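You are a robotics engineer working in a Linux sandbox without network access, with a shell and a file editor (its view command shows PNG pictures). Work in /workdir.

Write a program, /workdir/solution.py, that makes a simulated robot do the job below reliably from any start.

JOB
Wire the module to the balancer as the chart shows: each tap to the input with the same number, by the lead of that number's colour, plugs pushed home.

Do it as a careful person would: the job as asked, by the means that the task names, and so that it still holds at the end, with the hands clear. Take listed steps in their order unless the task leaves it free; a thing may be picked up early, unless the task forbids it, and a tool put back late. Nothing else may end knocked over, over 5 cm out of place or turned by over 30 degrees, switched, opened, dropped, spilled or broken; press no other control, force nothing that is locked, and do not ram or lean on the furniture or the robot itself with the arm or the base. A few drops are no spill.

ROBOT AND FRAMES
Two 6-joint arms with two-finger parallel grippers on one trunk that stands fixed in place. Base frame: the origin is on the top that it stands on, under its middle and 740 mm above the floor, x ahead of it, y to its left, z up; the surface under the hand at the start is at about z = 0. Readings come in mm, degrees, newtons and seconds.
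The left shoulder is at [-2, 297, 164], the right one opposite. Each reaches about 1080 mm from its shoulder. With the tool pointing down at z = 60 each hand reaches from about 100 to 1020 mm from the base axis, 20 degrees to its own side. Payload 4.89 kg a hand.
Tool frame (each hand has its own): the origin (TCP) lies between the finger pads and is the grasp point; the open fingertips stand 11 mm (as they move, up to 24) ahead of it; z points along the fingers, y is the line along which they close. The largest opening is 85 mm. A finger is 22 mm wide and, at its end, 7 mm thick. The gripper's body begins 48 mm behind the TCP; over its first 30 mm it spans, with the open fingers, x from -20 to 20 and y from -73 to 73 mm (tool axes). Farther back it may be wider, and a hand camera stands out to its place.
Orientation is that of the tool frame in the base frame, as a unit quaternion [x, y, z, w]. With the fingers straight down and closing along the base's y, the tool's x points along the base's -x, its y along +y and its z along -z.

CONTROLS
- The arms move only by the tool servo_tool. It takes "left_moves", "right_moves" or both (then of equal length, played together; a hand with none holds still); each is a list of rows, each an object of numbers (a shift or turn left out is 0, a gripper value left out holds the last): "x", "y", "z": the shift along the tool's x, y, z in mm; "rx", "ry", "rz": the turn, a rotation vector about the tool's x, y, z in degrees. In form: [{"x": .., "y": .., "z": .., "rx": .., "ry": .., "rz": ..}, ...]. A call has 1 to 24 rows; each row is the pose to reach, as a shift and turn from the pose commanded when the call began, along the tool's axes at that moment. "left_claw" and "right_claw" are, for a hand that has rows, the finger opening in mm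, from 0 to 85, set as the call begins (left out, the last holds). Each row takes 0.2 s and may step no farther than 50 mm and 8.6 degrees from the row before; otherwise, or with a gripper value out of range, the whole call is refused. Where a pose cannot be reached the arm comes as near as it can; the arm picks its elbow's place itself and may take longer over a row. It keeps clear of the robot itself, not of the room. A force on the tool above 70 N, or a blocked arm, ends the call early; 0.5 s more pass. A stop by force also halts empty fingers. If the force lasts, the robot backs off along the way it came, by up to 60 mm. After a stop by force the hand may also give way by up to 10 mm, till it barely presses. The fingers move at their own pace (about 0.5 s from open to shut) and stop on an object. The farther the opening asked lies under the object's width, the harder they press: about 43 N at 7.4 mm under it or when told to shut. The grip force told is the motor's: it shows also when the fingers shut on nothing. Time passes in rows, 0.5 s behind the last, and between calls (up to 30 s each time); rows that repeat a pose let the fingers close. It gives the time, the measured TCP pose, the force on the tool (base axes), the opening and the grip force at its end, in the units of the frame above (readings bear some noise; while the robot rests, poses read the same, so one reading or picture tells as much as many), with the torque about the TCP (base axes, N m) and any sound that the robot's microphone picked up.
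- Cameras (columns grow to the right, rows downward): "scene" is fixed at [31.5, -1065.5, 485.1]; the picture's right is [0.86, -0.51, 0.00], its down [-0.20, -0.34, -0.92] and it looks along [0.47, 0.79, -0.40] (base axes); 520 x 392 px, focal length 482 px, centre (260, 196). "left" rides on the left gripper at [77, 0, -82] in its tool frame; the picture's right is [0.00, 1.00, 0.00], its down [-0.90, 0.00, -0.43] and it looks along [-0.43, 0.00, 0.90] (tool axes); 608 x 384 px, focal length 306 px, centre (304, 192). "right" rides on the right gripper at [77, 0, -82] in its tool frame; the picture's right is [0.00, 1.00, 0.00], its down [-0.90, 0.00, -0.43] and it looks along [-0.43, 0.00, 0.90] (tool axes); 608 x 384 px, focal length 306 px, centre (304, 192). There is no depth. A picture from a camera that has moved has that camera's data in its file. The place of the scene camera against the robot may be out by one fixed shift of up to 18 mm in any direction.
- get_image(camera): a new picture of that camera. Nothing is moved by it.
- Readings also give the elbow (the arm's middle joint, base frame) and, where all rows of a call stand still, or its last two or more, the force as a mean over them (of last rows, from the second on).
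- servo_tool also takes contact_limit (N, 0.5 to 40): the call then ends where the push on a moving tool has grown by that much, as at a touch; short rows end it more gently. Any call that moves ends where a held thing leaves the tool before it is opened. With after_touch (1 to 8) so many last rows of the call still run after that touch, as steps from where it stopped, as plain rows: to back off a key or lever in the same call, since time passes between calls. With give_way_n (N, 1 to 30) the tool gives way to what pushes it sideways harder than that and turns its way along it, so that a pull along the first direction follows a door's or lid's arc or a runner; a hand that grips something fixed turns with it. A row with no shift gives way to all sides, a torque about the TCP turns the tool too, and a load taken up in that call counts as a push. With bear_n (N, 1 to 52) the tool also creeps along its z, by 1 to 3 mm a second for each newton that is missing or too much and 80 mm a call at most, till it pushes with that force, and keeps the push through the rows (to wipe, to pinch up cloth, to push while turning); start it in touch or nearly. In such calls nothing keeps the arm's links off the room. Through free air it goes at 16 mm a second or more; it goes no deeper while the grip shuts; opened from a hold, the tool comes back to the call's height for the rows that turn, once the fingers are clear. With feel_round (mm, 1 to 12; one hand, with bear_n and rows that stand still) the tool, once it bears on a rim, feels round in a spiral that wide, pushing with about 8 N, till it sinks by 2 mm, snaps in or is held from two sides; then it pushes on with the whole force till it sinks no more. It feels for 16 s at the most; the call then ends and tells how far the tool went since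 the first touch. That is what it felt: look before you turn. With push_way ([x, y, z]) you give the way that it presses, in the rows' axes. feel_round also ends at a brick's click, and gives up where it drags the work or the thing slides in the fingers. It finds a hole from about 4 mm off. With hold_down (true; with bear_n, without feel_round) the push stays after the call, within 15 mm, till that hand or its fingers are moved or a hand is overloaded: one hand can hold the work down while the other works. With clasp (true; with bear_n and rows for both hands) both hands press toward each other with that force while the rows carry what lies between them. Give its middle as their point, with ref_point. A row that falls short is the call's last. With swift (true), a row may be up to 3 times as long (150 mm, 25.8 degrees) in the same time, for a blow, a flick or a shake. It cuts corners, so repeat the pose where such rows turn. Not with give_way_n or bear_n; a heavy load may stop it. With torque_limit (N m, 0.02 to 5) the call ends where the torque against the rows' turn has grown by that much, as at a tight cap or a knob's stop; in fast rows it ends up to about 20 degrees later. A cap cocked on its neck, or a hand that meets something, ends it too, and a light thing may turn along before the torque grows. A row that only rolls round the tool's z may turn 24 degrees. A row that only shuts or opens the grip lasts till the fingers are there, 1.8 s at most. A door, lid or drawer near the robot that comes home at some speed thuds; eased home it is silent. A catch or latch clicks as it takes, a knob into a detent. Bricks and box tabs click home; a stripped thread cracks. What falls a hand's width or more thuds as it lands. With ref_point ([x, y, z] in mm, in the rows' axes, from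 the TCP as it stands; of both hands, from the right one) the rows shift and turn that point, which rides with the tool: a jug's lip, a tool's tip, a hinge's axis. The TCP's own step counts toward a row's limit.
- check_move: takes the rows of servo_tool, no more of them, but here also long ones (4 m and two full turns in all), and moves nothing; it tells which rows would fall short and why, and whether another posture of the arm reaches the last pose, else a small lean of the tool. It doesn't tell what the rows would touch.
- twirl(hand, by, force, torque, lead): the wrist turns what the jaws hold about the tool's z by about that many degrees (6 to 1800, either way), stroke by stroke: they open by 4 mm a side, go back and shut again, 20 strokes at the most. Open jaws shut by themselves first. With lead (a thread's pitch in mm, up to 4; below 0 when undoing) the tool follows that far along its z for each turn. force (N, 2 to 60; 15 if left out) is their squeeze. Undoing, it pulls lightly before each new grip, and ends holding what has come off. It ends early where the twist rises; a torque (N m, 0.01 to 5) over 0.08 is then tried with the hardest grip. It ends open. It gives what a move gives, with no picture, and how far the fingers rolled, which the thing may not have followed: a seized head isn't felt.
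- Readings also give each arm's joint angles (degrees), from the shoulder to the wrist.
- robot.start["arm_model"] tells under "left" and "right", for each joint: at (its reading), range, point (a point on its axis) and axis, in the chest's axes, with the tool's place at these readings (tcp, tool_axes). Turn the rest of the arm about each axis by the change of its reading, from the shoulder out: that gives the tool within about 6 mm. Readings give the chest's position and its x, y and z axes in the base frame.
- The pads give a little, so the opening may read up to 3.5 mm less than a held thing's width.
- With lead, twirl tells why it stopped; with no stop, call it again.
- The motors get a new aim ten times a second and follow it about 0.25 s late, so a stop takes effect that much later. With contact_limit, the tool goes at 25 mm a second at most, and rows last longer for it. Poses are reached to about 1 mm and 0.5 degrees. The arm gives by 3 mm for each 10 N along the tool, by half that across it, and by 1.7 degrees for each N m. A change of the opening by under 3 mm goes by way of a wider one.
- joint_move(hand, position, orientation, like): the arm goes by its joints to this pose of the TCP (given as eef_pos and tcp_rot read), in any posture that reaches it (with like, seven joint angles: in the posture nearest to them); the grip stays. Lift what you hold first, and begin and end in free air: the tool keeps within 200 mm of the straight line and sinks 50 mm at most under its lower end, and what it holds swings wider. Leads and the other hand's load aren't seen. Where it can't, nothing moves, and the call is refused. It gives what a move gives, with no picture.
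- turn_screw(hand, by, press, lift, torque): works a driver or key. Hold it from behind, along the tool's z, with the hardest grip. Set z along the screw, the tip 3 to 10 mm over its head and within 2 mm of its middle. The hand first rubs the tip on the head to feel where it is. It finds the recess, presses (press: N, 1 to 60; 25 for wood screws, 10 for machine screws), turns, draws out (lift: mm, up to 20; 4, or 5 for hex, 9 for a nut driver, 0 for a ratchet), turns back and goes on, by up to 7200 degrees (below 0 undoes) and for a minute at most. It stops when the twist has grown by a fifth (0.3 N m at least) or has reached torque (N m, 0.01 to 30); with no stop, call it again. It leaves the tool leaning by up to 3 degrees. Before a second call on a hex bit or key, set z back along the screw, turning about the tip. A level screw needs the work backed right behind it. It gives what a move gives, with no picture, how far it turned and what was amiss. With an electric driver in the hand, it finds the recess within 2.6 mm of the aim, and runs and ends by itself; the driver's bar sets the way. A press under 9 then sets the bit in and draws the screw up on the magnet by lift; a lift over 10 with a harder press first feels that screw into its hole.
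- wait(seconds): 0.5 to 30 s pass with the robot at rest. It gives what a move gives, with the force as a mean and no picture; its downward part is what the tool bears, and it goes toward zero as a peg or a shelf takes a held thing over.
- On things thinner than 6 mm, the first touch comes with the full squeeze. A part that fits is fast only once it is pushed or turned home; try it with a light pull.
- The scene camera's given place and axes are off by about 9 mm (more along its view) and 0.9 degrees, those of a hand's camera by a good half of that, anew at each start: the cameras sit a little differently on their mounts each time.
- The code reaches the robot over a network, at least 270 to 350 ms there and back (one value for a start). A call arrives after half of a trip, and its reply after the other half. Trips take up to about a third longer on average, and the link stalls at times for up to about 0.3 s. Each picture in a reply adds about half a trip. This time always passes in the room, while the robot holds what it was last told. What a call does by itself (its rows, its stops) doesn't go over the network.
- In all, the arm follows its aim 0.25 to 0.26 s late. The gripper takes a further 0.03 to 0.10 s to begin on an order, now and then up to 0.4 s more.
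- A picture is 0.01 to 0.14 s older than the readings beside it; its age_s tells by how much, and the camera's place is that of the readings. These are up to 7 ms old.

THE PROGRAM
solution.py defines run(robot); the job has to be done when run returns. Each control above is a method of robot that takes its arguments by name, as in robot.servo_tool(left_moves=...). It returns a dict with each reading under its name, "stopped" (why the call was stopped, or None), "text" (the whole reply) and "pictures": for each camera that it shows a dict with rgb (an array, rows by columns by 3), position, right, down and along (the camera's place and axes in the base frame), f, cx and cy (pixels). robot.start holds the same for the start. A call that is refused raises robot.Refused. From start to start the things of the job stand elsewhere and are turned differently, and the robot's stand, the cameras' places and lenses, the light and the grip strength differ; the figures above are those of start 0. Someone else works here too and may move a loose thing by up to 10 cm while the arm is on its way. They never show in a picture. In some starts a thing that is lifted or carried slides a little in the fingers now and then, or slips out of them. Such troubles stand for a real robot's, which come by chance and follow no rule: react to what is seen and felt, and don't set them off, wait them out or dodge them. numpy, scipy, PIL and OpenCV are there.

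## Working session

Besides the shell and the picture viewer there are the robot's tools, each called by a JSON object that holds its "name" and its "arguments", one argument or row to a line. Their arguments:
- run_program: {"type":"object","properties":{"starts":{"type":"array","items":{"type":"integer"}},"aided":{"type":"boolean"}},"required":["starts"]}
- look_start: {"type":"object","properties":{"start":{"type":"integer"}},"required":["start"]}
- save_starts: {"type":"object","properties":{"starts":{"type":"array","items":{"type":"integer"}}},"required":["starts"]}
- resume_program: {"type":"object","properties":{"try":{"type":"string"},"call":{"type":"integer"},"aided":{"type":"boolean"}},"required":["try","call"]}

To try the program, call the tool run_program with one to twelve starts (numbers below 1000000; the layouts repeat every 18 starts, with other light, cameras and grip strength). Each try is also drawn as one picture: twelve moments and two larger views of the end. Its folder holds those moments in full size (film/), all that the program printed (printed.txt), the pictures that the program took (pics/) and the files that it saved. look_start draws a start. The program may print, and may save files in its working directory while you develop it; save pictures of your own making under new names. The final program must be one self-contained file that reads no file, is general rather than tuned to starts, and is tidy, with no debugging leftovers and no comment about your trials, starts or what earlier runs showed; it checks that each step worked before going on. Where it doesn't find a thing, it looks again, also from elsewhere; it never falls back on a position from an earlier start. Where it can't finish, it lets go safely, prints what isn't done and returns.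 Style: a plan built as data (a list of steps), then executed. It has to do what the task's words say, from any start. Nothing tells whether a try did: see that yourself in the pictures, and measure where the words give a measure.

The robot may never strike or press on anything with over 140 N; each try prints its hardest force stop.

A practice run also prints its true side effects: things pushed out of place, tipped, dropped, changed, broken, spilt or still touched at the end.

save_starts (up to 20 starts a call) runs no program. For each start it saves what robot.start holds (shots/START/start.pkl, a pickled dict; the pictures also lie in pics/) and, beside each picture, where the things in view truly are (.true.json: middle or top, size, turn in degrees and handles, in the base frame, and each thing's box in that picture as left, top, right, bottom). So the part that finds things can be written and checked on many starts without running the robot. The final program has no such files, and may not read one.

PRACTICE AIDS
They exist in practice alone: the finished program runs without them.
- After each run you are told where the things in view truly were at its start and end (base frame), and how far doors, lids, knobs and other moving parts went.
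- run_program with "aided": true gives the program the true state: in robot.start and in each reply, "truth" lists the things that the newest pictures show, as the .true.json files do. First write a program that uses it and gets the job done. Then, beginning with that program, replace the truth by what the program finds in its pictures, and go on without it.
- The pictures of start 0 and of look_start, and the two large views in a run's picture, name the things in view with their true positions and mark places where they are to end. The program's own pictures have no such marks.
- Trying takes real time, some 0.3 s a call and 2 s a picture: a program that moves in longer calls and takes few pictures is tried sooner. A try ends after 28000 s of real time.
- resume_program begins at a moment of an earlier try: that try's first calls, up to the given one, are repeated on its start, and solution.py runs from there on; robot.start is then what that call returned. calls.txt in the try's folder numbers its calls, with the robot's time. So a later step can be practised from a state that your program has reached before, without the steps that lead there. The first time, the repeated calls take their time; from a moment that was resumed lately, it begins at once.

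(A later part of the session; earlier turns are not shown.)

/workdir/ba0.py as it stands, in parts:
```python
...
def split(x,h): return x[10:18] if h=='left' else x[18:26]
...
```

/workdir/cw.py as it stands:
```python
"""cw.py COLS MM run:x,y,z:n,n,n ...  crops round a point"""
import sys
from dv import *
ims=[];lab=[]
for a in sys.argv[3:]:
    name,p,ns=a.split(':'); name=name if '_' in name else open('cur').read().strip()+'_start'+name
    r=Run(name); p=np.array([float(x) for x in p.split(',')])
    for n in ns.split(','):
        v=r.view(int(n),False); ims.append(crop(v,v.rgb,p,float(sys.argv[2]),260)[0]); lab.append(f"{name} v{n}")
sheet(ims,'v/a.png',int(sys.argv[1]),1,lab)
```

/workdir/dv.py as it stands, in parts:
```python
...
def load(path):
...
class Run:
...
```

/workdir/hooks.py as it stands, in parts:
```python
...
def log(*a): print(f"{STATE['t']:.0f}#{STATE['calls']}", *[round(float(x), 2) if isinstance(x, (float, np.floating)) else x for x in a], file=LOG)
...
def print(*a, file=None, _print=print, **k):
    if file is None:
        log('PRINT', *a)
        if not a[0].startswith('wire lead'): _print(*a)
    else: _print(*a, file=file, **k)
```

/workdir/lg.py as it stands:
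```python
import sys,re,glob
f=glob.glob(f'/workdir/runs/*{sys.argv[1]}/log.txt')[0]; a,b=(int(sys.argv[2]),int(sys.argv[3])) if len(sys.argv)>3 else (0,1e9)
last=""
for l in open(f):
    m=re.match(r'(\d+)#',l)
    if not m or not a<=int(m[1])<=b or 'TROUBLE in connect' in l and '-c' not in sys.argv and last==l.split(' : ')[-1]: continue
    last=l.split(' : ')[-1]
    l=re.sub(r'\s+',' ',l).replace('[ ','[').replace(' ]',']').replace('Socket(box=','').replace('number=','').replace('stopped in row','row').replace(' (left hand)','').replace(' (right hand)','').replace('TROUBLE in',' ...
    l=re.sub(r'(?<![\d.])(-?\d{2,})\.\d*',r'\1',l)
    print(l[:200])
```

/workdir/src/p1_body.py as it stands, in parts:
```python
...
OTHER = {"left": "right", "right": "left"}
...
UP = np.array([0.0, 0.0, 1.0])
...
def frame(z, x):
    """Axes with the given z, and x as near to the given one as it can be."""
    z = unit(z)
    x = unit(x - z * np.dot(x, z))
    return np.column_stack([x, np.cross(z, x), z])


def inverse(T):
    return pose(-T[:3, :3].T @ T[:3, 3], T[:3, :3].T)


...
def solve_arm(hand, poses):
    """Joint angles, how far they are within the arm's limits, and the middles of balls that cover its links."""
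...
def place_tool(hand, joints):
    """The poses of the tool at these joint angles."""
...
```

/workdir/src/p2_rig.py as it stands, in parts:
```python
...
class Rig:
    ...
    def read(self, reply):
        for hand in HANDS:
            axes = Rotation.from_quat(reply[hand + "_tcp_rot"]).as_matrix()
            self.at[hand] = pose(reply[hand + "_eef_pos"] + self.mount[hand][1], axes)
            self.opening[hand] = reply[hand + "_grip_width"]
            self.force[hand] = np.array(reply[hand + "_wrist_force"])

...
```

```bash
cd /workdir; cat lib.py; cat > t27.py <<'E'
import sys,re
from dv import *
def lifted(Rs):
    q=Rotation.from_matrix(Rs).as_quat()
    for k in range(1,len(q)):
        if q[k]@q[k-1]<0: q[k]*=-1
    return q
def leg(hand,A,B,grip):
    a,b=solve_arm(hand,[A,B])[0]
    return place_tool(hand,np.linspace(a,b,60))@grip
for S in sys.argv[1:]:
    r=Run('015_start'+S); L=open(r.path+'/log.txt').read().split('\n'); F=iter(r.fits); jobs=[]; job=None; final={}; fit=None
    for l in L:
        m=re.match(r'(\d+)#\d+ +(fit|held) ',l)
        if m:
            f=next(F)
            if m[2]=='fit': fit=f
            else: job['held'].append(f)
        m=re.search(r' take (\w+) (\w+).*anchor (.*)',l)
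        if m: job=dict(kind=m[1],hand=m[2],fit=fit,held=[],t=l.split('#')[0],anchor=m[3]); jobs.append(job)
        m=re.search(r"insert Socket\(box='(\w+)', number=(\d)",l)
        if m: job['socket']=(m[1][0],int(m[2]))
        m=re.search(r'pushed True',l)
        if m: job['done']=l.split('#')[0]
        m=re.search(r' \. \w \[(.*?)\] F \[(.*?)\]',l)
        if m: last=(float(m[1].split()[2]),float(m[2].split(',')[2]))
        m=re.search(r"press Socket\(box='(\w+)', number=(\d)",l)
        if m: final[(m[1][0],int(m[2]))]=last[0]-(155 if m[1][0]=='m' else 110)+0.35*last[1]
    out=[]
    for k,j in enumerate(jobs):
        if 'done' not in j: continue
        c=j['fit']['colour']; T=j['fit']['T']; tops=[h for h in j['held'] if h['kind']=='top']; pins=[h for h in j['held'] if h['kind']=='pin']
        first=not any('done' in i and i['fit']['colour']==c for i in jobs[:k])
        if first:
            later=[i for i in jobs[k+1:] if i['fit']['colour']==c]
            if not later: continue
            other=later[0]['fit']['T'][:3,3]
        else: other=np.array(j['anchor'].strip('[] ').split(),float) if '[' in j['anchor'] else None
        if other is None: continue
        if j['kind']=='pin':
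            g=pins[0]['grip']; P=[leg(j['hand'],T@inverse(g),pins[-1]['tool'],g)]; h=OTHER[j['hand']]; T=pins[-1]['T']
        else: P=[]; h=j['hand']
        g=tops[0]['grip']; P.append(leg(h,T@inverse(g),tops[-1]['tool'],g)); P=np.concatenate(P)
        N=np.array([frame(-UP,(other-p[:3,3])) for p in P])
        q=lifted(N.transpose(0,2,1)@P[:,:3,:3]); q*=np.sign(q[0,3])
        a0=np.degrees(2*np.arccos(q[0,3])); a1=np.degrees(2*np.arctan2(q[-1,2],q[-1,3]))
        out.append(f"{j['socket'][0]}{j['socket'][1]}{'1' if first else '2'}{j['kind'][0]} {a0:.0f}>{a1:.0f}{' TRAP' if final.get(j['socket'],0)>3 else ''}")
    print(S,' | '.join(out))
E
python3 t27.py 0 4 8 12 14 16
```

```text
import glob as _g
for _p in sorted(_g.glob('/workdir/src/p*.py')): exec(compile(open(_p).read(),_p,'exec'))
0 m31t 4>254 | b32p 126>14 | b21t 80>-277 | m22p 104>-344 | m11p 112>279 TRAP | b12p 136>13 | b01p 147>52 | m02p 112>-343 TRAP | b41t 4>-106 TRAP | m42p 92>16 | m51p 107>52 | b52p 106>15 | b61p 145>-79 | m62p 92>-344 | b71t 32>-34 | m72p 121>-343 TRAP
4 m31p 125>-98 | b32p 93>10 | b21p 97>-196 TRAP | m22p 122>21 | m11p 101>-76 | b12p 95>8 | m01t 6>-109 | b02p 93>8 | b41t 13>253 | m42p 96>34 | b51p 98>-55 | m52p 100>35 | b61p 94>-56 | m62p 122>-349 | b71p 90>-33 | m72p 132>-336 TRAP
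8 m31p 101>287 | b32p 120>7 | m21p 141>-103 | b22p 173>6 TRAP | b11p 158>-259 TRAP | m12p 102>-360 | m01t 10>238 | b02t 105>-353 | m41t 4>-253 | b42p 128>-354 | m51p 95>98 | b52p 96>7 | m61t 10>84 | b62p 91>-354 TRAP | b71p 109>-95 | m72t 7>-1
12 b31t 7>102 | m32p 144>346 | b21p 102>193 TRAP | m22p 137>-14 | b11p 105>-281 TRAP | m12p 130>-15 | b01t 17>104 | m02p 105>-16 | b41t 9>251 | m42p 178>-15 | b51p 105>-43 | m52p 157>346 | b61p 157>-106 | m62p 93>346 | m71t 6>22 | b72p 157>-5
14 b31t 93>-251 | m32p 121>-0 | b21p 107>-215 | m22p 111>0 | m11p 129>283 | b12p 107>-0 | m01p 112>-94 TRAP | b02t 9>-0 TRAP | b41t 3>253 | m42p 110>359 | m51p 174>-298 | b52p 111>0 | m61t 9>97 | b62p 96>0 | b71p 164>336 | m72p 141>0
16 b31p 132>174 | m32p 108>348 TRAP | m21p 143>239 TRAP | b22p 92>-12 | b11t 11>61 | m12p 115>347 | m01t 9>236 TRAP | b02p 91>-11 | m41t 4>113 | b42p 179>-13 | m51p 108>202 | b52p 98>348 | m61t 10>-270 | b62p 99>-11 | b71t 40>-32 | m72p 116>347 TRAP
```

```bash
cd /workdir; python3 -c "
import pickle
s=pickle.load(open('shots/0/start.pkl','rb'))
m=s['arm_model']['left']
print(m.keys() if isinstance(m,dict) else m)
for k,v in m.items(): print(k,v)
"; cat fake.py; cat build.py
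```

```text
dict_keys(['at', 'range', 'point', 'axis', 'slides', 'tcp', 'tool_axes'])
at [26.58, 18.72, 0.0, 66.14, 84.86, 90.0, 26.61]
range [[-170.0, 170.0], [-95.0, 112.0], [0.0, 0.0], [2.0, 164.0], [-66.0, 273.0], [-170.0, 170.0], [-175.0, 175.0]]
point [[60.0, 420.0, 0.0], [-1.8, 296.6, 0.0], [-1.8, 296.6, 0.0], [178.8, 352.7, 402.6], [528.0, 178.0, 437.7], [471.2, 64.4, 437.7], [560.6, 19.7, 337.7]]
axis [[0.0, 0.0, -1.0], [0.4475, 0.8943, 0.0], [0.0, 0.0, 0.0], [0.4475, 0.8943, 0.0], [-0.4475, -0.8943, 0.0], [0.8943, -0.4475, 0.0], [0.0, 0.0001, 1.0]]
slides [False, False, False, False, False, False, False]
tcp [560.6, 19.6, 195.6]
tool_axes [[-1.0, -0.0004, 0.0], [-0.0004, 1.0, -0.0001], [0.0, -0.0001, -1.0]]
"""offline harness: real planning code, stubbed vision, kinematic fake robot.  python3 fake.py SEED.."""
import sys, pickle, time, os, glob, lib
from lib import *
import dv
np.set_printoptions(precision=0, suppress=True, linewidth=200)
FITS = pickle.load(open('/workdir/fits.pkl', 'rb'))
if not os.path.exists('/workdir/layouts.pkl'):
    L = {}
    for s in sorted({o['s'] for o in FITS}):
        d = dv.load(f'runs/010_start{s}/data.pkl'); b = dv.bench_of(d); L[s] = dict(rows=b.rows, chart=b.chart)
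    pickle.dump(L, open('/workdir/layouts.pkl', 'wb'))
LAY = pickle.load(open('/workdir/layouts.pkl', 'rb'))
VERB = '-v' in sys.argv; sys.argv = [a for a in sys.argv if a != '-v']
class World:
    class Refused(Exception): pass
    def __init__(w, seed):
        r = w.r = np.random.default_rng(seed); s = sorted(LAY)[seed % 8]; L = LAY[s]; old = L['rows']['balancer']
        d = np.zeros(3) if seed < 8 else np.array([r.choice([225, 275]) - old[0], r.uniform(-200, 200) - old[1], 0])
        w.rows = {k: v + d for k, v in L['rows'].items()}; w.chart = shifted(L['chart'], d); w.plugs = []; w.t = 0; w.notes = []
        xb, yc = w.rows['balancer'][:2]
        for k, c in enumerate(COLOURS):
            P = [dict(colour=c, T=shifted(o['T'], d), pts=o['pts'] + d, own=o['own']) for o in FITS if o['s'] == s and o['key'][0] == c][:2]
            while len(P) < 2:
                x = xb + (210 if P and P[0]['T'][0, 3] < xb + 100 else -30)
                P.append(dict(colour=c)); w.lay(P[-1], np.array([x + (50 if x > xb else -40), yc + (1 if k < 4 else -1) * r.uniform(230, 330), 0]))
            for p in P: p.update(hand=None, socket=None)
            P[0]['mate'], P[1]['mate'] = P[1], P[0]; w.plugs += P
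        w.at = {'left': pose([560, 20, 360], DOWN), 'right': pose([451, -435, 356], DOWN)}; w.cmd = dict(w.at); w.width = {h: 85. for h in HANDS}; w.start = w.reply()
    def lay(w, p, place, yaw=None):
        r = w.r; yaw = r.uniform(0, 360) if yaw is None else yaw
        p['T'] = T = pose(place * [1, 1, 0] + UP * 7, turn(UP, yaw) @ turn([1, 0, 0], r.choice([90, -90])))
        p['pts'] = np.array([carry(T, [x, y, 8 + z]) for x in range(10, 60, 2) for y in (-1, 1) for z in (-1, 1)]); p['own'] = np.ones(len(p['pts']), bool)
    def note(w, *a):
        w.notes.append(a[0]); print(f'{w.t:.0f}', *a)
    def reply(w, text='', stopped=None):
        d = dict(text=text, stopped=stopped, t=w.t)
        for h in HANDS: d.update({h + '_tcp_rot': Rotation.from_matrix(w.at[h][:3, :3]).as_quat(), h + '_eef_pos': w.at[h][:3, 3].copy(), h + '_grip_width': w.width[h], h + '_wrist_force': [0, 0, 0]})
        return d
    def claw(w, h, to):
        held = [p for p in w.plugs if p['hand'] == h]
        if to > 0:
            for p in held:
                p['hand'] = None
                if p['socket'] is None:
                    if p['T'][2, 3] > 30 and p['kind'] != 'lead': w.note('DROP', p['colour'], p['T'][:3, 3])
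                    w.lay(p, p['T'][:3, 3], np.degrees(np.arctan2(p['T'][1, 0], p['T'][0, 0])))
            w.width[h] = to; return
        if held: return
        w.width[h] = 0
        if w.want is not None:
            p, kind = w.want; w.want = None
            if w.r.random() < w.miss: return
            p.update(hand=h, kind=kind, socket=None, grip=Handler.centred(inverse(w.at[h]) @ p['T'], kind)); w.width[h] = dict(top=12.8, pin=3.9, body=13, lead=3)[kind]
    want, miss = None, 0.04
    def servo_tool(w, contact_limit=None, swift=False, **k):
        text, stopped = '', None; start = dict(w.cmd); w.t += 0.9
        hands = [h for h in HANDS if h + '_moves' in k]; assert len(hands) == 1; h = hands[0]; rows = k[h + '_moves']; assert 1 <= len(rows) <= 24
        if h + '_claw' in k: w.claw(h, k[h + '_claw'])
        last = start[h]; P = []
        for row in rows:
            T = start[h] @ small_pose(np.array(list(row.values())))
            if distance(T[:3, 3], last[:3, 3]) > (150 if swift else 50) or angle_between(T, last) > (25.8 if swift else 8.6): w.note('REFUSED'); raise w.Refused('step')
            P.append(T); last = T
        own = posture(h, P, w.width[h]); other = posture(OTHER[h], w.at[OTHER[h]], w.width[OTHER[h]])
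        ag, sg, rg = arms_gap(own, other), self_gap(own), room_gap(own, JOB.rig.solids, 0)
        for n, T in enumerate(P):
            if ag[n] < -8 or sg[n] < -8 or own.slack[n] < -20:
                w.note('SHORT', h, T[:3, 3], ag[n].round(), sg[n].round(), own.slack[n].round(), STACK[-3:]); text += f'{h} hand out of reach\n'; break
            if rg[n] < -4: w.note('COLLIDE', h, T[:3, 3], rg[n].round(), STACK[-3:])
            w.t += max(0.2, distance(T[:3, 3], w.at[h][:3, 3]) / 25 if contact_limit else 0)
            for p in w.plugs:
                if p['hand'] == h:
                    p['T'] = T @ p['grip']; m = p['mate']; far = distance(p['T'][:3, 3], m['T'][:3, 3])
                    for key in [Socket(b, n) for b in SOCKET_TOP for n in range(8)]:
                        e = p['T'][:3, 3] - JOB.bench.seated(key)[:3, 3]
                        if np.hypot(*e[:2]) < 2 and e[2] < 0 and T[2, 3] < w.at[h][2, 3]:
                            T = shifted(T, -UP * e[2]); p['T'] = T @ p['grip']; p['socket'] = key; text += 'heard: snap\n'; stopped = 'limit'
                    if far > 345 and m['socket'] is None and m['T'][2, 2] > -0.9:
                        w.lay(m, p['T'][:3, 3] + unit(m['T'][:3, 3] - p['T'][:3, 3]) * 345)
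                    elif far > 375: w.note('TAUT', p['colour'], round(far), STACK[-3:])
                elif p['socket'] and w.width[h] == 0:
                    e = carry(T, UP * TIP) - carry(p['T'], -UP * 16)
                    if np.hypot(*e[:2]) < 5 and e[2] < 0: T = shifted(T, -UP * e[2]); stopped = 'limit'
            w.at[h] = T
            if stopped: break
        w.cmd[h] = w.at[h]
        return w.reply(text, stopped)
class FakeView(View):
    def __getstate__(v): return {}
    def __init__(v, hand, rig):
        v.hand, v.f, v.middle = hand, 306, np.array([304, 192.]); v.rgb = BLANK[..., :3]; v.shares = BLANK; v.known_depth = FAR; v.told = rig.at[hand] @ CAMERA_IN_TOOL; v.correct(np.eye(4), np.zeros(3))
BLANK, FAR = np.zeros((384, 608, 10), np.uint8), np.full((384, 608), np.inf, np.float32)
def look(b, hand, T=None):
    if T is not None: b.rig.travel(hand, T)
    W.t += 0.6; W.pics += 1; return FakeView(hand, b.rig)
World.pics = 0; Bench.look = look
lib.find_row = lambda views, name: W.rows[name].copy()
lib.calibrate = lambda views, rows: ({h: (np.eye(4), np.zeros(3)) for h in HANDS}, rows, 0.1)
FakeView.mat = np.ones(3); lib.paint_table = lambda m: 1
def read_chart(b): b.chart = W.chart; b.furnish(); return list(COLOURS)
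Bench.read_chart = read_chart
Bench.row_seen = lambda b, v, box: W.rows[box].copy(); Bench.label_seen = lambda b, v: W.rows['module'].copy()
def seen(views, c): return [p for p in W.plugs if p['colour'] == c and any(v.sees(p['T'][:3, 3]) for v in views)]
Bench.spots = lambda b, views, c, least=1: [(p['T'][:3, 3] + 1.5, 0.5) for p in seen(views, c)]
Bench.standing_spots = lambda b, views, c: [h for h in b.holes() + UP * 16 for p in seen(views, c) if distance(h, p['T'][:3, 3]) < 4]
def nearest(c, point): return min((p for p in W.plugs if p['colour'] == c), key=lambda p: distance(p['T'][:3, 3], point))
lib.fit_plug = lambda views, c, point, things, holes: Fit(nearest(c, point)['T'], 0.8, 0.1)
def fit_held(views, c, tool, grip, kind):
    p = nearest(c, tool[:3, 3]); return inverse(tool) @ p['T'], 0.7
lib.fit_held = fit_held
lib.clutter = lambda views, T, c, reach: (nearest(c, T[:3, 3])['pts'], nearest(c, T[:3, 3])['own'])
STACK = []
def traced(cls, name, show=None):
    f = getattr(cls, name)
    def g(self, *a):
        STACK.append(name)
        if VERB and show: print(f'{W.t:.0f}', name, *show(self, *a))
        if name == 'take': W.target = nearest(a[2], a[1][:3, 3]); W.kinds.append(a[0].kind)
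        if name == 'shut': W.want = (W.target, a[1])
        t = time.process_time()
        try: return f(self, *a)
        except Trouble as e:
            if name in ('hand_over', 'insert', 'tow', 'press'): pickle.dump((JOB, a), open(f'/workdir/v/fail_{SEED}_{W.t:.0f}_{name}.pkl', 'wb'))
            raise
        finally:
            if name in ('park', 'travel') and time.process_time() - t > 2.5:
                r = JOB.rig; print(f'{W.t:.0f} slow', STACK[-3:], a[0], round(time.process_time() - t), [(r.aim[h][:3, 3], (r.aim[h][:3, 2] * 10)) for h in HANDS]); pickle.dump((JOB, a), open(f'/workdir/v/fail_{SEED}_{W.t:.0f}_{name}.pkl', 'wb'))
            STACK.pop(); CPU[name] = CPU.get(name, 0) + time.process_time() - t
    setattr(cls, name, g)
for n in ('shut', 'receive', 'inspect', 'push_in', 'press', 'approach', 'withdraw', 'meetings'): traced(Handler, n)
for n in ('park', 'travel'): traced(Rig, n)
traced(Job, 'choose'); traced(Job, 'study'); traced(Job, 'connect', lambda s, l: ('====', l.colour))
traced(Handler, 'take', lambda s, g, T, c, a: (g.kind, g.hand, round(g.merit, 1), T[:3, 3], a)); traced(Handler, 'hand_over', lambda *a: ()); traced(Handler, 'insert', lambda s, k: (k,)); traced(Handler, 'put_down', lambda s, p, o: (p,)); traced(Handler, 'give_up', lambda *a: ()); traced(Handler, 'tow', lambda *a: ())
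_travel = Rig.travel
def parts(rig, hand, P, opening, other):
    own = posture(hand, P, opening); return np.array([room_gap(own, rig.solids, 8), self_gap(own), arms_gap(own, other), own.slack])
def travel(rig, hand, goal, claw=None):
    try: return _travel(rig, hand, goal, claw)
    except NoWay:
        if rig.loads and STACK[-1:] != ['inspect'] and (VERB or 0):
            o = rig.standing(OTHER[hand]); op = rig.opening[hand]; L = rig.loads.get(hand)
            P = [rig.aim[hand]] + straight(rig.aim[hand], goal, 20); G = parts(rig, hand, P, op, o)
            print('   noway', hand, STACK[-2:], 'from', rig.aim[hand][:3, 3], rig.aim[hand][:3, 2] * 10, 'to', goal[:3, 3], goal[:3, 2] * 10, 'other', rig.aim[OTHER[hand]][:3, 3], 'gaps start', G[:, 0], 'goal', G[:, -1], 'min', G.min(1), 'leash', L and L.anchor is not None and (round(distance(L.anchor, goal[:3, 3])), round(L.leash)))
        raise
Rig.travel = travel
_init = Job.__init__
def init(j, robot):
    global JOB
    JOB = j; _init(j, robot)
Job.__init__ = init
if __name__ == '__main__':
  from collections import Counter
  for seed in map(int, sys.argv[1:]):
    SEED = seed
    W = World(seed); W.kinds = []; CPU = {}; t = time.process_time(); print('--- seed', seed, W.rows['balancer'][:2])
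    run(W)
    ok = sum(p['socket'] is not None and COLOURS[p['socket'].number] == p['colour'] for p in W.plugs)
    print(f'seed {seed}: ok {ok} t {W.t:.0f} pics {W.pics} cpu {time.process_time() - t:.0f}', dict(Counter(W.kinds)), dict(Counter(W.notes)), {k: round(v) for k, v in CPU.items() if v > 4})
import sys,glob
parts=sorted(glob.glob('/workdir/src/p*.py'))+sys.argv[1:]
open('/workdir/solution.py','w').write(''.join(open(p).read() for p in parts))
```

```bash
cd /workdir; cat e5.py e8.py; ls -d runs/019* runs/022*
```

```text
import os, re
KNOWN = {1:[('green',(393,-326,17))], 2:[('yellow',(228,-470,10))], 3:[('white',(449,-328,10)),('yellow',(225,-250,12))], 5:[('white',(177,-262,12))], 8:[('black',(515,317,20))], 9:[('blue',(509,-425,13))], 12:[('green',(447,-1,15))]}
_options=grasp_options
def ends_options(T,lead,leaning):
    out=[]; pin=T[:3,2]
    for y,extra in ((pin,0),(unit(pin*[1,1,0.5]),1),(unit(pin*[1,1,0]),2)):
        for lean,side,aside,depth in itertools.product((0,-12,12,-24,24,-36,36),(-1,1),(0,-3,3,-6,6),(9,5)):
            z=turn(y,lean)@frame(y,-UP)[:,0]; x=side*np.cross(y,z)
            tool=reaching(carry(T,[0,0,9])+aside*x,z,x,0); tool=backed(tool,-depth-(TIP-fingertip(50)))
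            tool,by=off_the_mat(tool,58)
            if depth-by>2.5: out.append(('body',tool,58,extra+0.4*abs(aside)-0.3*(depth-by)))
    return out
def hook_options(T,lead,leaning):
    out=[]; pin=T[:3,2]; square,upright=frame(pin,-UP)[:,0],np.degrees(np.arcsin(pin[2]))
    for roll,pitch in itertools.product((0,-12,12,-25,25,-36,36,-46,46),(0,upright,-14,14,-28,28)):
        z=turn(pin,roll)@turn(np.cross(pin,square),pitch)@square
        for along,depth,opening,aside,side in itertools.product((29,32),(3,6),(13,),(0,-2,2,-3.5,3.5),(-1,1)):
            tool=reaching(carry(T,[0,0,along]),z,side*pin,depth)@pose([0,aside,0]); tool,by=off_the_mat(tool,opening)
            held=carry(inverse(tool)@T,PIN_POINTS); hold=np.sort(np.minimum(TIP-held[:,2],5)*(np.abs(held[:,0])<11.5))[-3:]
            if hold.min()>1.2: out.append(('pin',tool,opening,0.5*abs(aside)-0.8*hold.mean()))
    return out
def run(robot):
    global grasp_options
    robot=Spy(robot); job=Job(robot); rig,bench,H=job.rig,job.bench,job.handler
    start=int(re.search(r'start_?(\d+)',os.getcwd())[1]); variant=start//18%2
    job.find_boxes(); job.read_chart()
    colour,p=KNOWN[start%18][0]; lead=[l for l in job.leads if l.colour==colour][0]; p=np.array(p,float)
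    def grab(options,kinds):
        global grasp_options
        nonlocal p
        found=job.study(lead,p)
        if found is None: log('GONE'); return None,None
        T,views=found; p=T[:3,3]; log('WAY',kinds,p,'boot',carry(T,[7.5,0,8]),np.round(T[:3,0],1),'v',views[0].n); grasp_options=options
        G=[g for g in rank_grasps(rig,T,*clutter(views,T,colour,60),True) if g.kind in kinds]
        if not G: log('no grasp'); return None,None
        g=G[0]; h=g.hand; rig.park(OTHER[h],[g.T,backed(g.T,48)]); rig.travel(h,backed(g.T,48),g.opening)
        log('grasp',g.kind,h,g.merit,'y',np.round(g.T[:3,1],1),'z',np.round(g.T[:3,2],1),H.approach(h,g.T,6),'width',rig.claw(h,0),rig.force[h]); bench.look(h)
        return h,g
    def probe(h,d,far,limit,back=True):
        home,rec,peak,w=rig.aim[h],[],np.zeros(3),rig.opening[h]; at=rig.at[h][:3,3]
        for k in range(int(far/3)):
            if rig.opening[h]<min(w-3,10): break
            rig.line(h,shifted(rig.aim[h],3*unit(d))); F=rig.force[h]; rec.append(f"{np.linalg.norm(F):.0f}"); peak=max(peak,F,key=np.linalg.norm)
            if np.linalg.norm(F)>limit or rig.stopped: break
        log('pull',np.round(unit(d),1),' '.join(rec),'peak',peak,'moved',rig.at[h][:3,3]-at,'w',rig.opening[h],'v',bench.look(h).n)
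        if back: rig.line(h,home,5)
    def release(h,g): rig.claw(h,max(g.opening,25)); rig.line(h,backed(rig.aim[h],50))
    strip=min(bench.strips(),key=lambda s:s.gap(p)); out=np.array([np.sign(p[0]-strip.T[0,3]),0,0.]); along=np.array([0,np.sign(p[1]-strip.T[1,3]),0.])
    def strokes(h,d,speeds):
        for step in speeds:
            if rig.opening[h]<0.6: break
            F=np.linalg.norm(rig.force[h]); rig.line(h,shifted(rig.aim[h],d*70),step)
            log('pull stroke',step,'from',F,'stopped',rig.stopped,rig.force[h],'w',rig.opening[h],rig.at[h][:3,3])
            if not rig.stopped: break
    if variant==0:
        h,g=grab(ends_options,('body',))
        if h:
            T=pickle_last(); d=unit(np.array([0,-np.sign(T[1,2]),0.12]))
            probe(h,UP,6,12,False); probe(h,d,90,62,False); rec=[]; at=rig.at[h][:3,3]
            for k in range(24):
                F=np.linalg.norm(rig.force[h])
                if rig.opening[h]<10 or F<4: break
                rig.line(h,shifted(rig.aim[h],d*np.clip((64-F)*0.4,-3,3)+UP*(3 if k%6<3 else -3))); rec.append(f"{np.linalg.norm(rig.force[h]):.0f}/{(rig.at[h][:3,3]-at)@d:.0f}")
            log('pull dither',' '.join(rec),'w',rig.opening[h],'v',bench.look(h).n)
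            if rig.opening[h]>10: strokes(h,d,(8,16,26)); log('pull v',bench.look(h).n)
            F=np.linalg.norm(rig.force[h])
            if F>8: rig.line(h,shifted(rig.aim[h],-d*0.55*F),5)
            release(h,g)
    else:
        lead.stuck=p; T,views,find=job.locate(lead); log('WAY free plug',T[:3,3])
        G=[g for g in rank_grasps(rig,T,*clutter(views,T,colour,60),True) if g.kind=='lead' and abs(g.T[2,2])>0.8]
        g=G[0]; h=g.hand; H.take(g,T,colour,None); side=np.sign((T[:3,3]-g.T[:3,3])@g.T[:3,0]); log('grasp',h,rig.opening[h],side,distance(T[:3,3],carry(g.T,[0,0,TIP])))
        rig.line(h,shifted(rig.aim[h],UP*60),10,contact_limit=25)
        done=False
        for slope,yaw in itertools.product((50,40,30),(0,30,-30,60,-60,90,-90,120,-120)):
            d=turn(UP,yaw)@turn([0,1,0],-slope)@[1,0,0]; z=turn(UP,yaw)@turn([0,1,0],-slope-8)@-UP
            tool=reaching(p+d*230,z,side*d,8)
            if rig.gap(h,[tool,shifted(tool,d*100),shifted(tool,d*220)],3).min()>0:
                try: rig.park(OTHER[h],[tool,shifted(tool,d*200)]); rig.travel(h,tool); done=True; break
                except Trouble as t: log('TROUBLE',t)
        if done:
            rig.line(h,shifted(rig.aim[h],d*200),10,contact_limit=8); log('pull taut',distance(rig.at[h][:3,3],p),d,'v',bench.look(h).n)
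            probe(h,d,150,60,False); strokes(h,d,(8,16,24,32)); log('pull v',bench.look(h).n)
        H.give_up()
    job.study(lead,p)
    job.retire()
def pickle_last():
    with open('fits.pkl','rb') as f:
        while True:
            try: x=pickle.load(f)
            except EOFError: return x['T']

import os, re
KNOWN = {1:[('green',(393,-326,17))], 2:[('yellow',(228,-470,10))], 3:[('white',(449,-328,10)),('yellow',(225,-250,12))], 5:[('white',(177,-262,12))], 8:[('black',(515,317,20))], 9:[('blue',(509,-425,13))], 12:[('green',(447,-1,15))]}
def run(robot):
    robot=Spy(robot); job=Job(robot); rig,bench,H=job.rig,job.bench,job.handler
    start=int(re.search(r'start_?(\d+)',os.getcwd())[1]); variant=start//18%2
    job.find_boxes(); job.read_chart()
    colour,p=KNOWN[start%18][0]; lead=[l for l in job.leads if l.colour==colour][0]; p=np.array(p,float)
    strip=min(bench.strips(),key=lambda s:s.gap(p)); E=np.array([strip.T[0,3]+11*np.sign(p[0]-strip.T[0,3]),p[1],24.])
    lead.stuck=p
    for attempt in range(3):
        T,views,find=job.locate(lead); log('WAY free plug',T[:3,3])
        G=[g for g in rank_grasps(rig,T,*clutter(views,T,colour,60),True) if g.kind=='lead' and abs(g.T[2,2])>0.8]
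        g=G[attempt]; h=g.hand
        try: H.take(g,T,colour,E); break
        except Trouble as t: log('TROUBLE',t)
    side=np.sign((carry(T,[12,0,8])-g.T[:3,3])@g.T[:3,0]); log('grasp',h,rig.opening[h],side,distance(T[:3,3],carry(g.T,[0,0,TIP])))
    A=np.array([0,0,TIP-6]); options=[]
    def at(axes,phi,r):
        R=turn([1,0,0],phi); return pose(E+R@(UP*r-axes@A),R@axes)
    for yaw in range(0,360,15):
        z=turn(UP,yaw)@turn([0,1,0],-96)@-UP; axes=frame(z,side*UP)
        P=[at(axes,0,r) for r in (230,300,380,460)]
        if rig.gap(h,P,3).min()>0:
            span=[next((phi-s*10 for phi in range(s*10,s*61,s*10) if rig.gap(h,[at(axes,phi,r) for r in (330,410)],3).min()<0),s*60) for s in (-1,1)]
            options.append((0.002*sweep(solve_arm(h,P[0])[0][0],solve_arm(h,rig.aim[h])[0][0])-0.1*variant*(span[1]-span[0]),axes,P+[at(axes,phi*variant,380) for phi in span],span))
    log('pull options',len(options))
    for _,axes,P,span in sorted(options,key=lambda o:o[0])[:6]:
        try: rig.park(OTHER[h],P); rig.travel(h,P[0]); break
        except Trouble as t: log('TROUBLE',t)
    else: return
    rig.line(h,at(axes,0,450),10,contact_limit=8)
    radius=lambda:distance(carry(rig.aim[h],A),E); force=lambda:np.linalg.norm(rig.force[h]); look=lambda:bench.look(h).n
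    log('pull taut',radius(),rig.force[h],'z',np.round(axes[:,2],1),span,'w',rig.opening[h],'v',look())
    def free():
        if force()<6 and radius()>375: log('pull FREE?',rig.force[h],radius(),rig.opening[h]); return True
    def tense(phi,want,n):
        rec=[]
        for k in range(n):
            rig.line(h,at(axes,phi,radius()+np.clip((want-force())*0.7,-10,10))); rec.append(f'{force():.0f}@{radius():.0f}')
            if abs(force()-want)<3 or free(): break
        return ' '.join(rec)
    log('pull up',tense(0,63,18),'w',rig.opening[h],look())
    def strokes(phi,steps):
        for step in steps:
            if free(): break
            F=force(); rig.line(h,at(axes,phi,radius()+3*step+20),step+0.5); log('pull stroke',phi,step,'from',F,force(),'w',rig.opening[h],radius())
    if variant and not free():
        phi=0
        for n,goal in enumerate(span*2+[0]):
            rec=[]
            for phi in np.linspace(phi,goal,int(abs(goal-phi)/8)+2)[1:]:
                rec.append(tense(phi,62,1))
                if free(): break
            log('pull swing',goal,' '.join(rec),'w',rig.opening[h],look())
            if n in (2,3): strokes(phi,(20,)); tense(phi,55,3)
            if free(): break
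    strokes(0,(10,20,30,38,45)); free(); log('pull end',look())
    if force()>6: rig.line(h,at(axes,0,300),10)
    rig.claw(h,30); rig.line(h,backed(rig.aim[h],60)); f=job.study(lead,p); log('pull AFTER',f and f[0][:3,3])
runs/019_start1
runs/019_start19
runs/019_start20
runs/019_start21
runs/019_start27
runs/019_start3
runs/019_start9
runs/022_start1
runs/022_start19
runs/022_start2
runs/022_start21
runs/022_start27
runs/022_start3
runs/022_start9
```

```bash
cd /workdir; for d in runs/022_start*; do echo == $d; python3 lg.py ${d#runs/} | grep -E 'pull' | cut -c1-130 | head -14; done | head -70
```

```text
== runs/022_start1
76#46 pull options 2 
== runs/022_start19
77#49 pull options 2 
== runs/022_start2
77#48 pull options 0 
== runs/022_start21
88#48 pull options 1 
== runs/022_start27
68#45 pull options 10 
89#48 pull taut 319 [0.2 -0.6 -3.5] z [0.5 0.9 0.1] [-60, 40] w 2.5 v 19 
94#52 pull up 32@330 58@330 61@333 w 1.9 20 
104#61 pull swing -60 37@330 35@328 61@338 58@330 64@333 60@331 65@332 65@329 w 2.5 21 
124#75 pull swing 40 55@327 56@332 59@336 62@331 61@331 57@333 59@337 57@339 57@343 56@346 58@350 55@353 60@358 w 2.3 22 
142#89 pull swing -60 31@341 57@351 67@355 65@351 66@349 63@347 38@338 40@338 54@339 34@335 59@345 66@339 66@336 w 2.4 23 
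145#90 pull stroke -60 20 from 65 24 w 1.4 345 
163#106 pull swing 40 56@357 61@361 57@363 58@353 69@357 39@353 69@363 48@358 67@368 48@364 64@374 51@372 64@380 w 1.4 24 
165#107 pull stroke 40 20 from 63 21 w 1.4 367 
176#117 pull swing 0 35@368 58@378 36@366 36@365 68@375 60@371 w 1.3 25 
177#118 pull stroke 0 10 from 60 54 w 0.1 375 
180#119 pull stroke 0 20 from 54 44 w 0.1 371 
182#120 pull stroke 0 30 from 44 45 w 0.1 370 
184#121 pull stroke 0 38 from 45 42 w 0.1 370 
== runs/022_start3
83#48 pull options 1 
== runs/022_start9
72#47 pull options 10 
95#50 pull taut 321 [-0.4 -0.6 -5.3] z [0.7 0.7 0.1] [0, 50] w 1.8 v 19 
98#53 pull up 33@331 62@331 w 1.8 20 
100#54 pull stroke 0 10 from 62 35 w 1.8 331 
102#55 pull stroke 0 20 from 35 34 w 1.8 331 
103#56 pull stroke 0 30 from 34 7.37 w 1.3 345 
104#57 pull stroke 0 38 from 7.37 2.75 w 0.0 366 
106#58 pull stroke 0 45 from 2.75 0.92 w 0.0 521 
106#58 pull FREE? [0.4 -0.8 0.2] 521 0.0 
106#59 pull end 21 
168#71 pull AFTER [508 -425 13] 
```

```bash
cd /workdir; for s in 1 3 9; do echo == $s; python3 lg.py 019_start$s | grep -E 'pull|grasp|WAY|fit' | cut -c1-260 | head -14; done; echo 019 > cur; python3 cw.py 5 70 3:449,-328,15:17,18,19,20,21 9:509,-425,15:17,18,19,20,21 1:393,-326,17:17,18,19,20,21
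```

```text
== 1
55#35 fit green [14, 15, 16] [395 -323 15] q 0.88 lead 0.05 pin z -0.42 boot z 0.27 
55#35 WAY (body,) [395 -323 15] boot [403 -317 13] [1. -0. 0.3] v 14 
66#40 grasp body right -13 y [0.2 1. 0.] z [0. 0. -1.] True width 13 [-1. -6.6 -0.4] 
69#44 pull [0. 0. 1.] 9 3 peak [0.3 -7.9 -4.9] moved [-0.5 -1.8 0.3] w 13 v 18 
86#59 pull [0. -1. 0.1] 3 5 10 15 19 24 32 37 42 47 51 57 61 67 peak [7.4 66 -1.] moved [-0.3 -23 5.9] w 13 v 19 
114#84 pull dither 62/-0 62/1 66/0 62/1 61/1 65/2 64/2 63/1 69/2 63/1 60/1 66/2 64/2 66/2 67/1 61/1 58/1 66/3 64/2 67/2 68/1 61/0 62/2 61/2 w 13 v 20 
116#85 pull stroke 8 from 61 stopped row 2: the force on the tool passed its limit at 83 N (the readings are from after the stop); the commanded pose is now the measured one [-2.4 26 3.7] w 13 [382 -3
118#86 pull stroke 16 from 26 stopped row 4: the force on the tool passed its limit at 93 N (the readings are from after the stop); the commanded pose is now the measured one [1.4 27 2.7] w 13 [380 -3
120#87 pull stroke 26 from 28 stopped row 3: the force on the tool passed its limit at 78 N (the readings are from after the stop); the commanded pose is now the measured one [2.7 27 0.2] w 13 [379 -3
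120#88 pull v 21 
136#98 fit green [22, 23, 24] [397 -333 30] q 0.8 lead 0.05 pin z -0.89 boot z -0.3 
== 3
50#35 fit white [14, 15, 16] [449 -327 9.6] q 0.89 lead 0.02 pin z 0.12 boot z 0.91 
54#37 fit white [14, 15, 16, 17] [449 -327 10] q 0.86 lead 0.01 pin z 0.1 boot z 0.42 
57#39 fit white [14, 15, 16, 17, 18] [449 -327 9.6] q 0.87 lead 0.02 pin z 0.13 boot z 0.93 
57#39 WAY (body,) [449 -327 9.6] boot [446 -320 17] [-0.4 -0.1 0.9] v 14 
74#45 grasp body right -9.9 y [0.1 -1. -0.1] z [-0. 0.1 -1.] True width 50 [-1.6 -1.9 0.3] 
77#49 pull [0. 0. 1.] 5 9 peak [-1.3 -2.8 -8.5] moved [-0.9 0.3 3.7] w 50 v 20 
95#66 pull [0. -1. 0.1] 11 7 10 15 21 22 26 29 35 39 41 46 50 54 56 34 peak [-12 54 2.1] moved [-4.3 -26 19] w 23 v 21 
102#73 pull dither 38/-2 40/1 34/5 20/17 27/19 36/21 w 9.8 v 22 
== 9
49#35 fit blue [14, 15, 16] [510 -426 11] q 0.87 lead 0.02 pin z -0.08 boot z 1.0 
53#37 fit blue [14, 15, 16, 17] [509 -426 11] q 0.91 lead 0.01 pin z -0.08 boot z 0.96 
57#39 fit blue [14, 15, 16, 17, 18] [509 -426 11] q 0.95 lead 0.02 pin z -0.09 boot z 0.96 
57#39 WAY (body,) [509 -426 11] boot [511 -434 18] [0.3 -0.1 1.] v 14 
74#47 grasp body right -8.16 y [-0. 1. 0.1] z [-0. 0.1 -1.] True width 50 [5.2 -0.4 1.2] 
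77#51 pull [0. 0. 1.] 4 5 peak [2.2 0. -4.5] moved [-0.1 -0.4 2.5] w 50 v 20 
86#60 pull [0. 1. 0.1] 8 12 15 16 20 23 24 11 peak [4.8 -23 -1.] moved [-0.7 17 5.1] w 36 v 21 
112#85 pull dither 18/1 25/3 31/5 34/7 37/8 41/10 46/11 53/14 57/15 32/8 35/10 40/11 45/13 50/14 55/15 58/18 58/20 31/11 35/12 42/15 46/16 50/18 54/19 58/21 w 34 v 22 
114#86 pull stroke 8 from 57 stopped row 3: the held thing left the tool; the commanded pose is now the measured one [-0.6 -37 -5.5] w 35 [517 -404 43] 
115#87 pull stroke 16 from 37 stopped row 3: the force on the tool passed its limit at 77 N (the readings are from after the stop); the commanded pose is now the measured one [-0.4 -37 -2.7] w 35 [517
117#88 pull stroke 26 from 37 stopped row 3: the force on the tool passed its limit at 87 N (the readings are from after the stop); the commanded pose is now the measured one [0.8 -39 -2.5] w 35 [517 
117#89 pull v 23 
```

View /workdir/v/a.png

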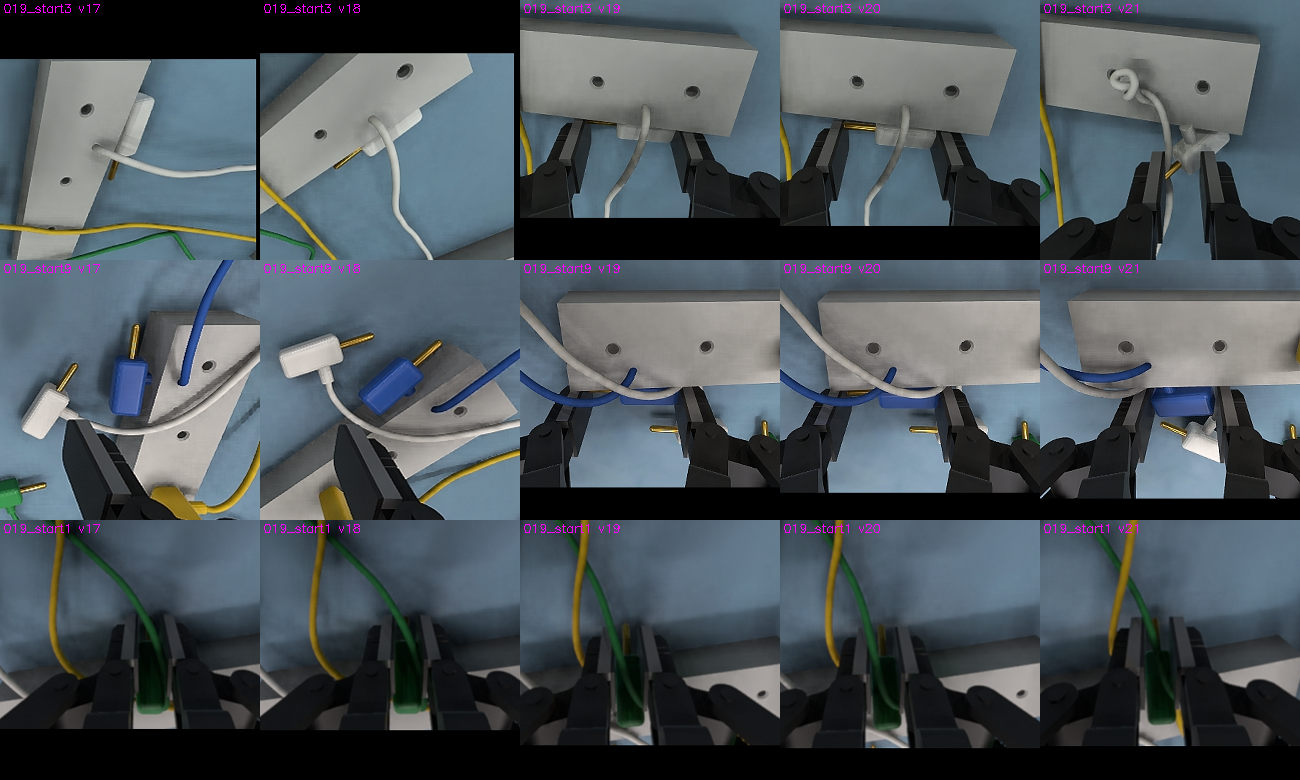

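```bash
cd /workdir; for d in runs/01[678]_start*; do python3 lg.py ${d#runs/} | grep -E ' fit ' | awk -v d=${d#runs/} '{print d, $0}' | tail -1 | cut -c1-120; done; python3 lg.py 019_start9 117 300 | cut -c1-150 | head; python3 lg.py 016_start9 | grep -E 'pull|grasp|WAY|GONE' | cut -c1-200 | head -20
```

```text
016_start1 188#124 fit green [34, 35, 36] [394 -325 12] q 0.92 lead 0.04 pin z -0.13 boot z 0.37 
016_start19 165#119 fit green [32, 33, 34] [393 -324 10] q 0.86 lead 0.05 pin z 0.19 boot z 0.53 
016_start2 197#132 fit yellow [34, 35, 36, 37, 38] [228 -470 13] q 0.8 lead 0.02 pin z -0.19 boot z 0.98 
016_start20 148#95 fit yellow [32, 33, 34] [228 -469 11] q 0.76 lead 0.04 pin z -0.09 boot z 1.0 
016_start23 220#131 fit white [36, 37, 38, 39, 40] [176 -261 11] q 0.7 lead 0.02 pin z 0.3 boot z 0.21 
016_start27 147#112 fit blue [26, 27, 28] [498 -423 38] q 0.79 lead 0.03 pin z 0.23 boot z -0.95 
016_start37 132#90 fit green [31, 32, 33] [394 -327 16] q 0.86 lead 0.05 pin z -0.46 boot z 0.23 
016_start38 196#135 fit yellow [36, 37, 38] [228 -471 13] q 0.74 lead 0.03 pin z -0.2 boot z 0.98 
016_start41 185#114 fit white [33, 34, 35] [177 -261 11] q 0.7 lead 0.03 pin z 0.27 boot z 0.19 
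016_start45 128#91 fit blue [26, 27, 28, 29, 30] [507 -439 13] q 0.89 lead 0.0 pin z 0.5 boot z -0.86 
016_start5 194#93 fit white [32, 33, 34, 35, 36] [177 -262 10] q 0.67 lead 0.01 pin z 0.12 boot z 0.96 
016_start9 88#64 fit blue [20, 21, 22, 23] [508 -425 13] q 0.84 lead 0.05 pin z 0.47 boot z 0.13 
017_start1 102#68 fit green [22, 23, 24] [398 -323 29] q 0.76 lead 0.07 pin z -0.9 boot z -0.44 
017_start2 140#96 fit yellow [29, 30, 31, 32, 33] [228 -471 14] q 0.89 lead 0.02 pin z -0.38 boot z 0.93 
017_start21 470#307 fit yellow [54, 55, 56] [225 -249 10] q 0.62 lead 0.05 pin z 0.32 boot z 0.17 
017_start23 144#92 fit white [20, 21, 22] [177 -261 11] q 0.73 lead 0.03 pin z 0.31 boot z 0.3 
017_start3 418#287 fit yellow [55, 56, 57] [221 -267 12] q 0.76 lead 0.09 pin z -0.34 boot z 0.3 
017_start37 148#108 fit green [32, 33, 34] [395 -335 23] q 0.86 lead 0.09 pin z -0.7 boot z 0.08 
017_start38 177#127 fit yellow [31, 32, 33, 34, 35] [228 -472 14] q 0.82 lead 0.01 pin z -0.3 boot z 0.26 
017_start45 153#113 fit blue [30, 31, 32] [509 -425 13] q 0.88 lead 0.03 pin z 0.52 boot z -0.85 
017_start5 163#93 fit white [29, 30, 31] [176 -262 11] q 0.69 lead 0.03 pin z 0.34 boot z 0.1 
017_start9 124#92 fit blue [29, 30, 31, 32, 33] [508 -425 12] q 0.87 lead 0.05 pin z 0.47 boot z 0.18 
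018_start1 178#117 fit green [35, 36, 37] [397 -314 26] q 0.88 lead 0.04 pin z 0.14 boot z -0.49 
018_start19 111#74 fit green [29, 30, 31] [393 -326 15] q 0.86 lead 0.07 pin z -0.46 boot z 0.28 
018_start21 166#99 fit white [37, 38, 39, 40, 41] [449 -328 13] q 0.84 lead 0.0 pin z 0.17 boot z 0.33 
018_start27 146#95 fit blue [34, 35, 36, 37, 38] [510 -424 19] q 0.93 lead 0.01 pin z 0.1 boot z 0.03 
018_start3 176#115 fit white [38, 39, 40, 41, 42] [448 -330 13] q 0.84 lead 0.03 pin z -0.34 boot z 0.24 
018_start9 169#111 fit blue [38, 39, 40, 41, 42] [508 -429 12] q 0.88 lead 0.02 pin z 0.34 boot z 0.29 
117#88 . r [517 -399 41] F [0.8, -39, -2.5] w 35 row 3: the force on the tool passed its limit at 87 N (the readings are from after the stop) 
117#88 pull stroke 26 from 37 stopped row 3: the force on the tool passed its limit at 87 N (the readings are from after the stop); the commanded pose
117#89 pull v 23 
122#92 study [509 -426 11] 
50#37 WAY up gap 9.29 
50#37 grasp -6.81 [498 -449 27] z [-0. -0. -1.] 
71#52 pull 7/2.9 12/2.9 22/2.9 27/2.9 34/2.9 39/2.9 44/2.5 47/2.5 51/2.5 moved [-4.6 6.4 7.8] 
88#64 WAY out gap 7.7 
88#64 grasp -6.35 [494 -458 29] z [-0. -0. -1.] 
116#86 pull 3/2.5 4/2.5 9/1.8 11/1.8 17/2.2 24/2.2 30/2.2 35/2.2 34/2.9 39/2.9 44/2.9 50/2.9 55/3.1 moved [22 5.9 -6.1] 
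130#96 GONE 
```

```bash
cd /workdir; python3 lg.py 016_start27 | grep -E 'pull|grasp|WAY|GONE|fit' | cut -c1-180 | head -20; echo; python3 lg.py 016_start45 | grep -E 'pull|grasp|WAY|GONE|fit' | cut -c1-180 | head -12;  python3 cw.py 5 55 016_start27:503,-423,25:24,25,26,27,28 018_start1:397,-314,25:33,34,35,36,37 017_start3:225,-255,12:14,15,16,55,56 016_start2:228,-470,12:14,15,16,34,35 016_start5:177,-262,12:14,15,16,32,33
```

```text
47#35 fit blue [14, 15, 16] [510 -425 12] q 0.91 lead 0.04 pin z -0.11 boot z 0.99 
47#35 WAY out gap 9.75 
47#35 grasp -7.04 [497 -446 26] z [-0. -0. -1.] 
75#56 pull 6/3.2 11/3.2 17/3.2 27/3.2 36/3.2 43/3.2 38/3.8 36/3.5 39/3.5 40/3.5 39/3.5 45/4.6 43/3.9 5/3.0 moved [24 3.4 -2.9] 
87#66 fit blue [19, 20, 21] [509 -425 12] q 0.79 lead 0.02 pin z 0.47 boot z 0.88 
91#68 fit blue [19, 20, 21, 22] [509 -426 12] q 0.78 lead 0.02 pin z 0.45 boot z 0.24 
96#70 fit blue [19, 20, 21, 22, 23] [509 -425 12] q 0.8 lead 0.0 pin z 0.44 boot z 0.18 
96#70 WAY ends gap 8.21 
96#70 grasp 0 [514 -433 2.5] z [-0. -0. -1.] 
135#102 pull 8/14 10/14 13/14 16/14 19/14 22/14 24/14 29/15 28/14 28/14 33/14 35/14 37/14 41/14 6/2.8 4/2.8 5/2.8 6/2.8 6/2.8 5/2.8 5/2.8 4/2.8 5/2.8 5/2.8 4/2.8 5/2.8 moved [37 5.
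147#112 fit blue [26, 27, 28] [498 -423 38] q 0.79 lead 0.03 pin z 0.23 boot z -0.95 

49#35 fit blue [14, 15, 16] [509 -425 11] q 0.87 lead 0.03 pin z -0.06 boot z 1.0 
49#35 WAY ends gap 9.17 
49#35 grasp 0 [514 -434 2.5] z [-0. -0. -1.] 
71#50 pull 13/35 12/35 12/35 12/35 12/35 19/35 18/35 4/27 moved [9.7 -0.4 22] 
83#60 fit blue [19, 20, 21] [508 -437 14] q 0.93 lead 0.01 pin z 0.28 boot z -0.96 
86#62 fit blue [19, 20, 21, 22] [508 -437 14] q 0.92 lead 0.02 pin z 0.29 boot z -0.95 
91#64 fit blue [19, 20, 21, 22, 23] [507 -437 14] q 0.91 lead 0.01 pin z 0.28 boot z -0.95 
91#64 WAY pin gap 7.03 
91#64 grasp -5.82 [505 -467 20] z [-0.6 0. -0.8] 
110#77 pull 4/4.0 6/4.0 8/4.0 9/4.0 3/0.0 moved [5. 0.6 14] 
121#87 fit blue [26, 27, 28] [507 -438 13] q 0.84 lead 0.01 pin z 0.48 boot z 0.11 
124#89 fit blue [26, 27, 28, 29] [507 -438 13] q 0.88 lead 0.02 pin z 0.48 boot z 0.1 
```

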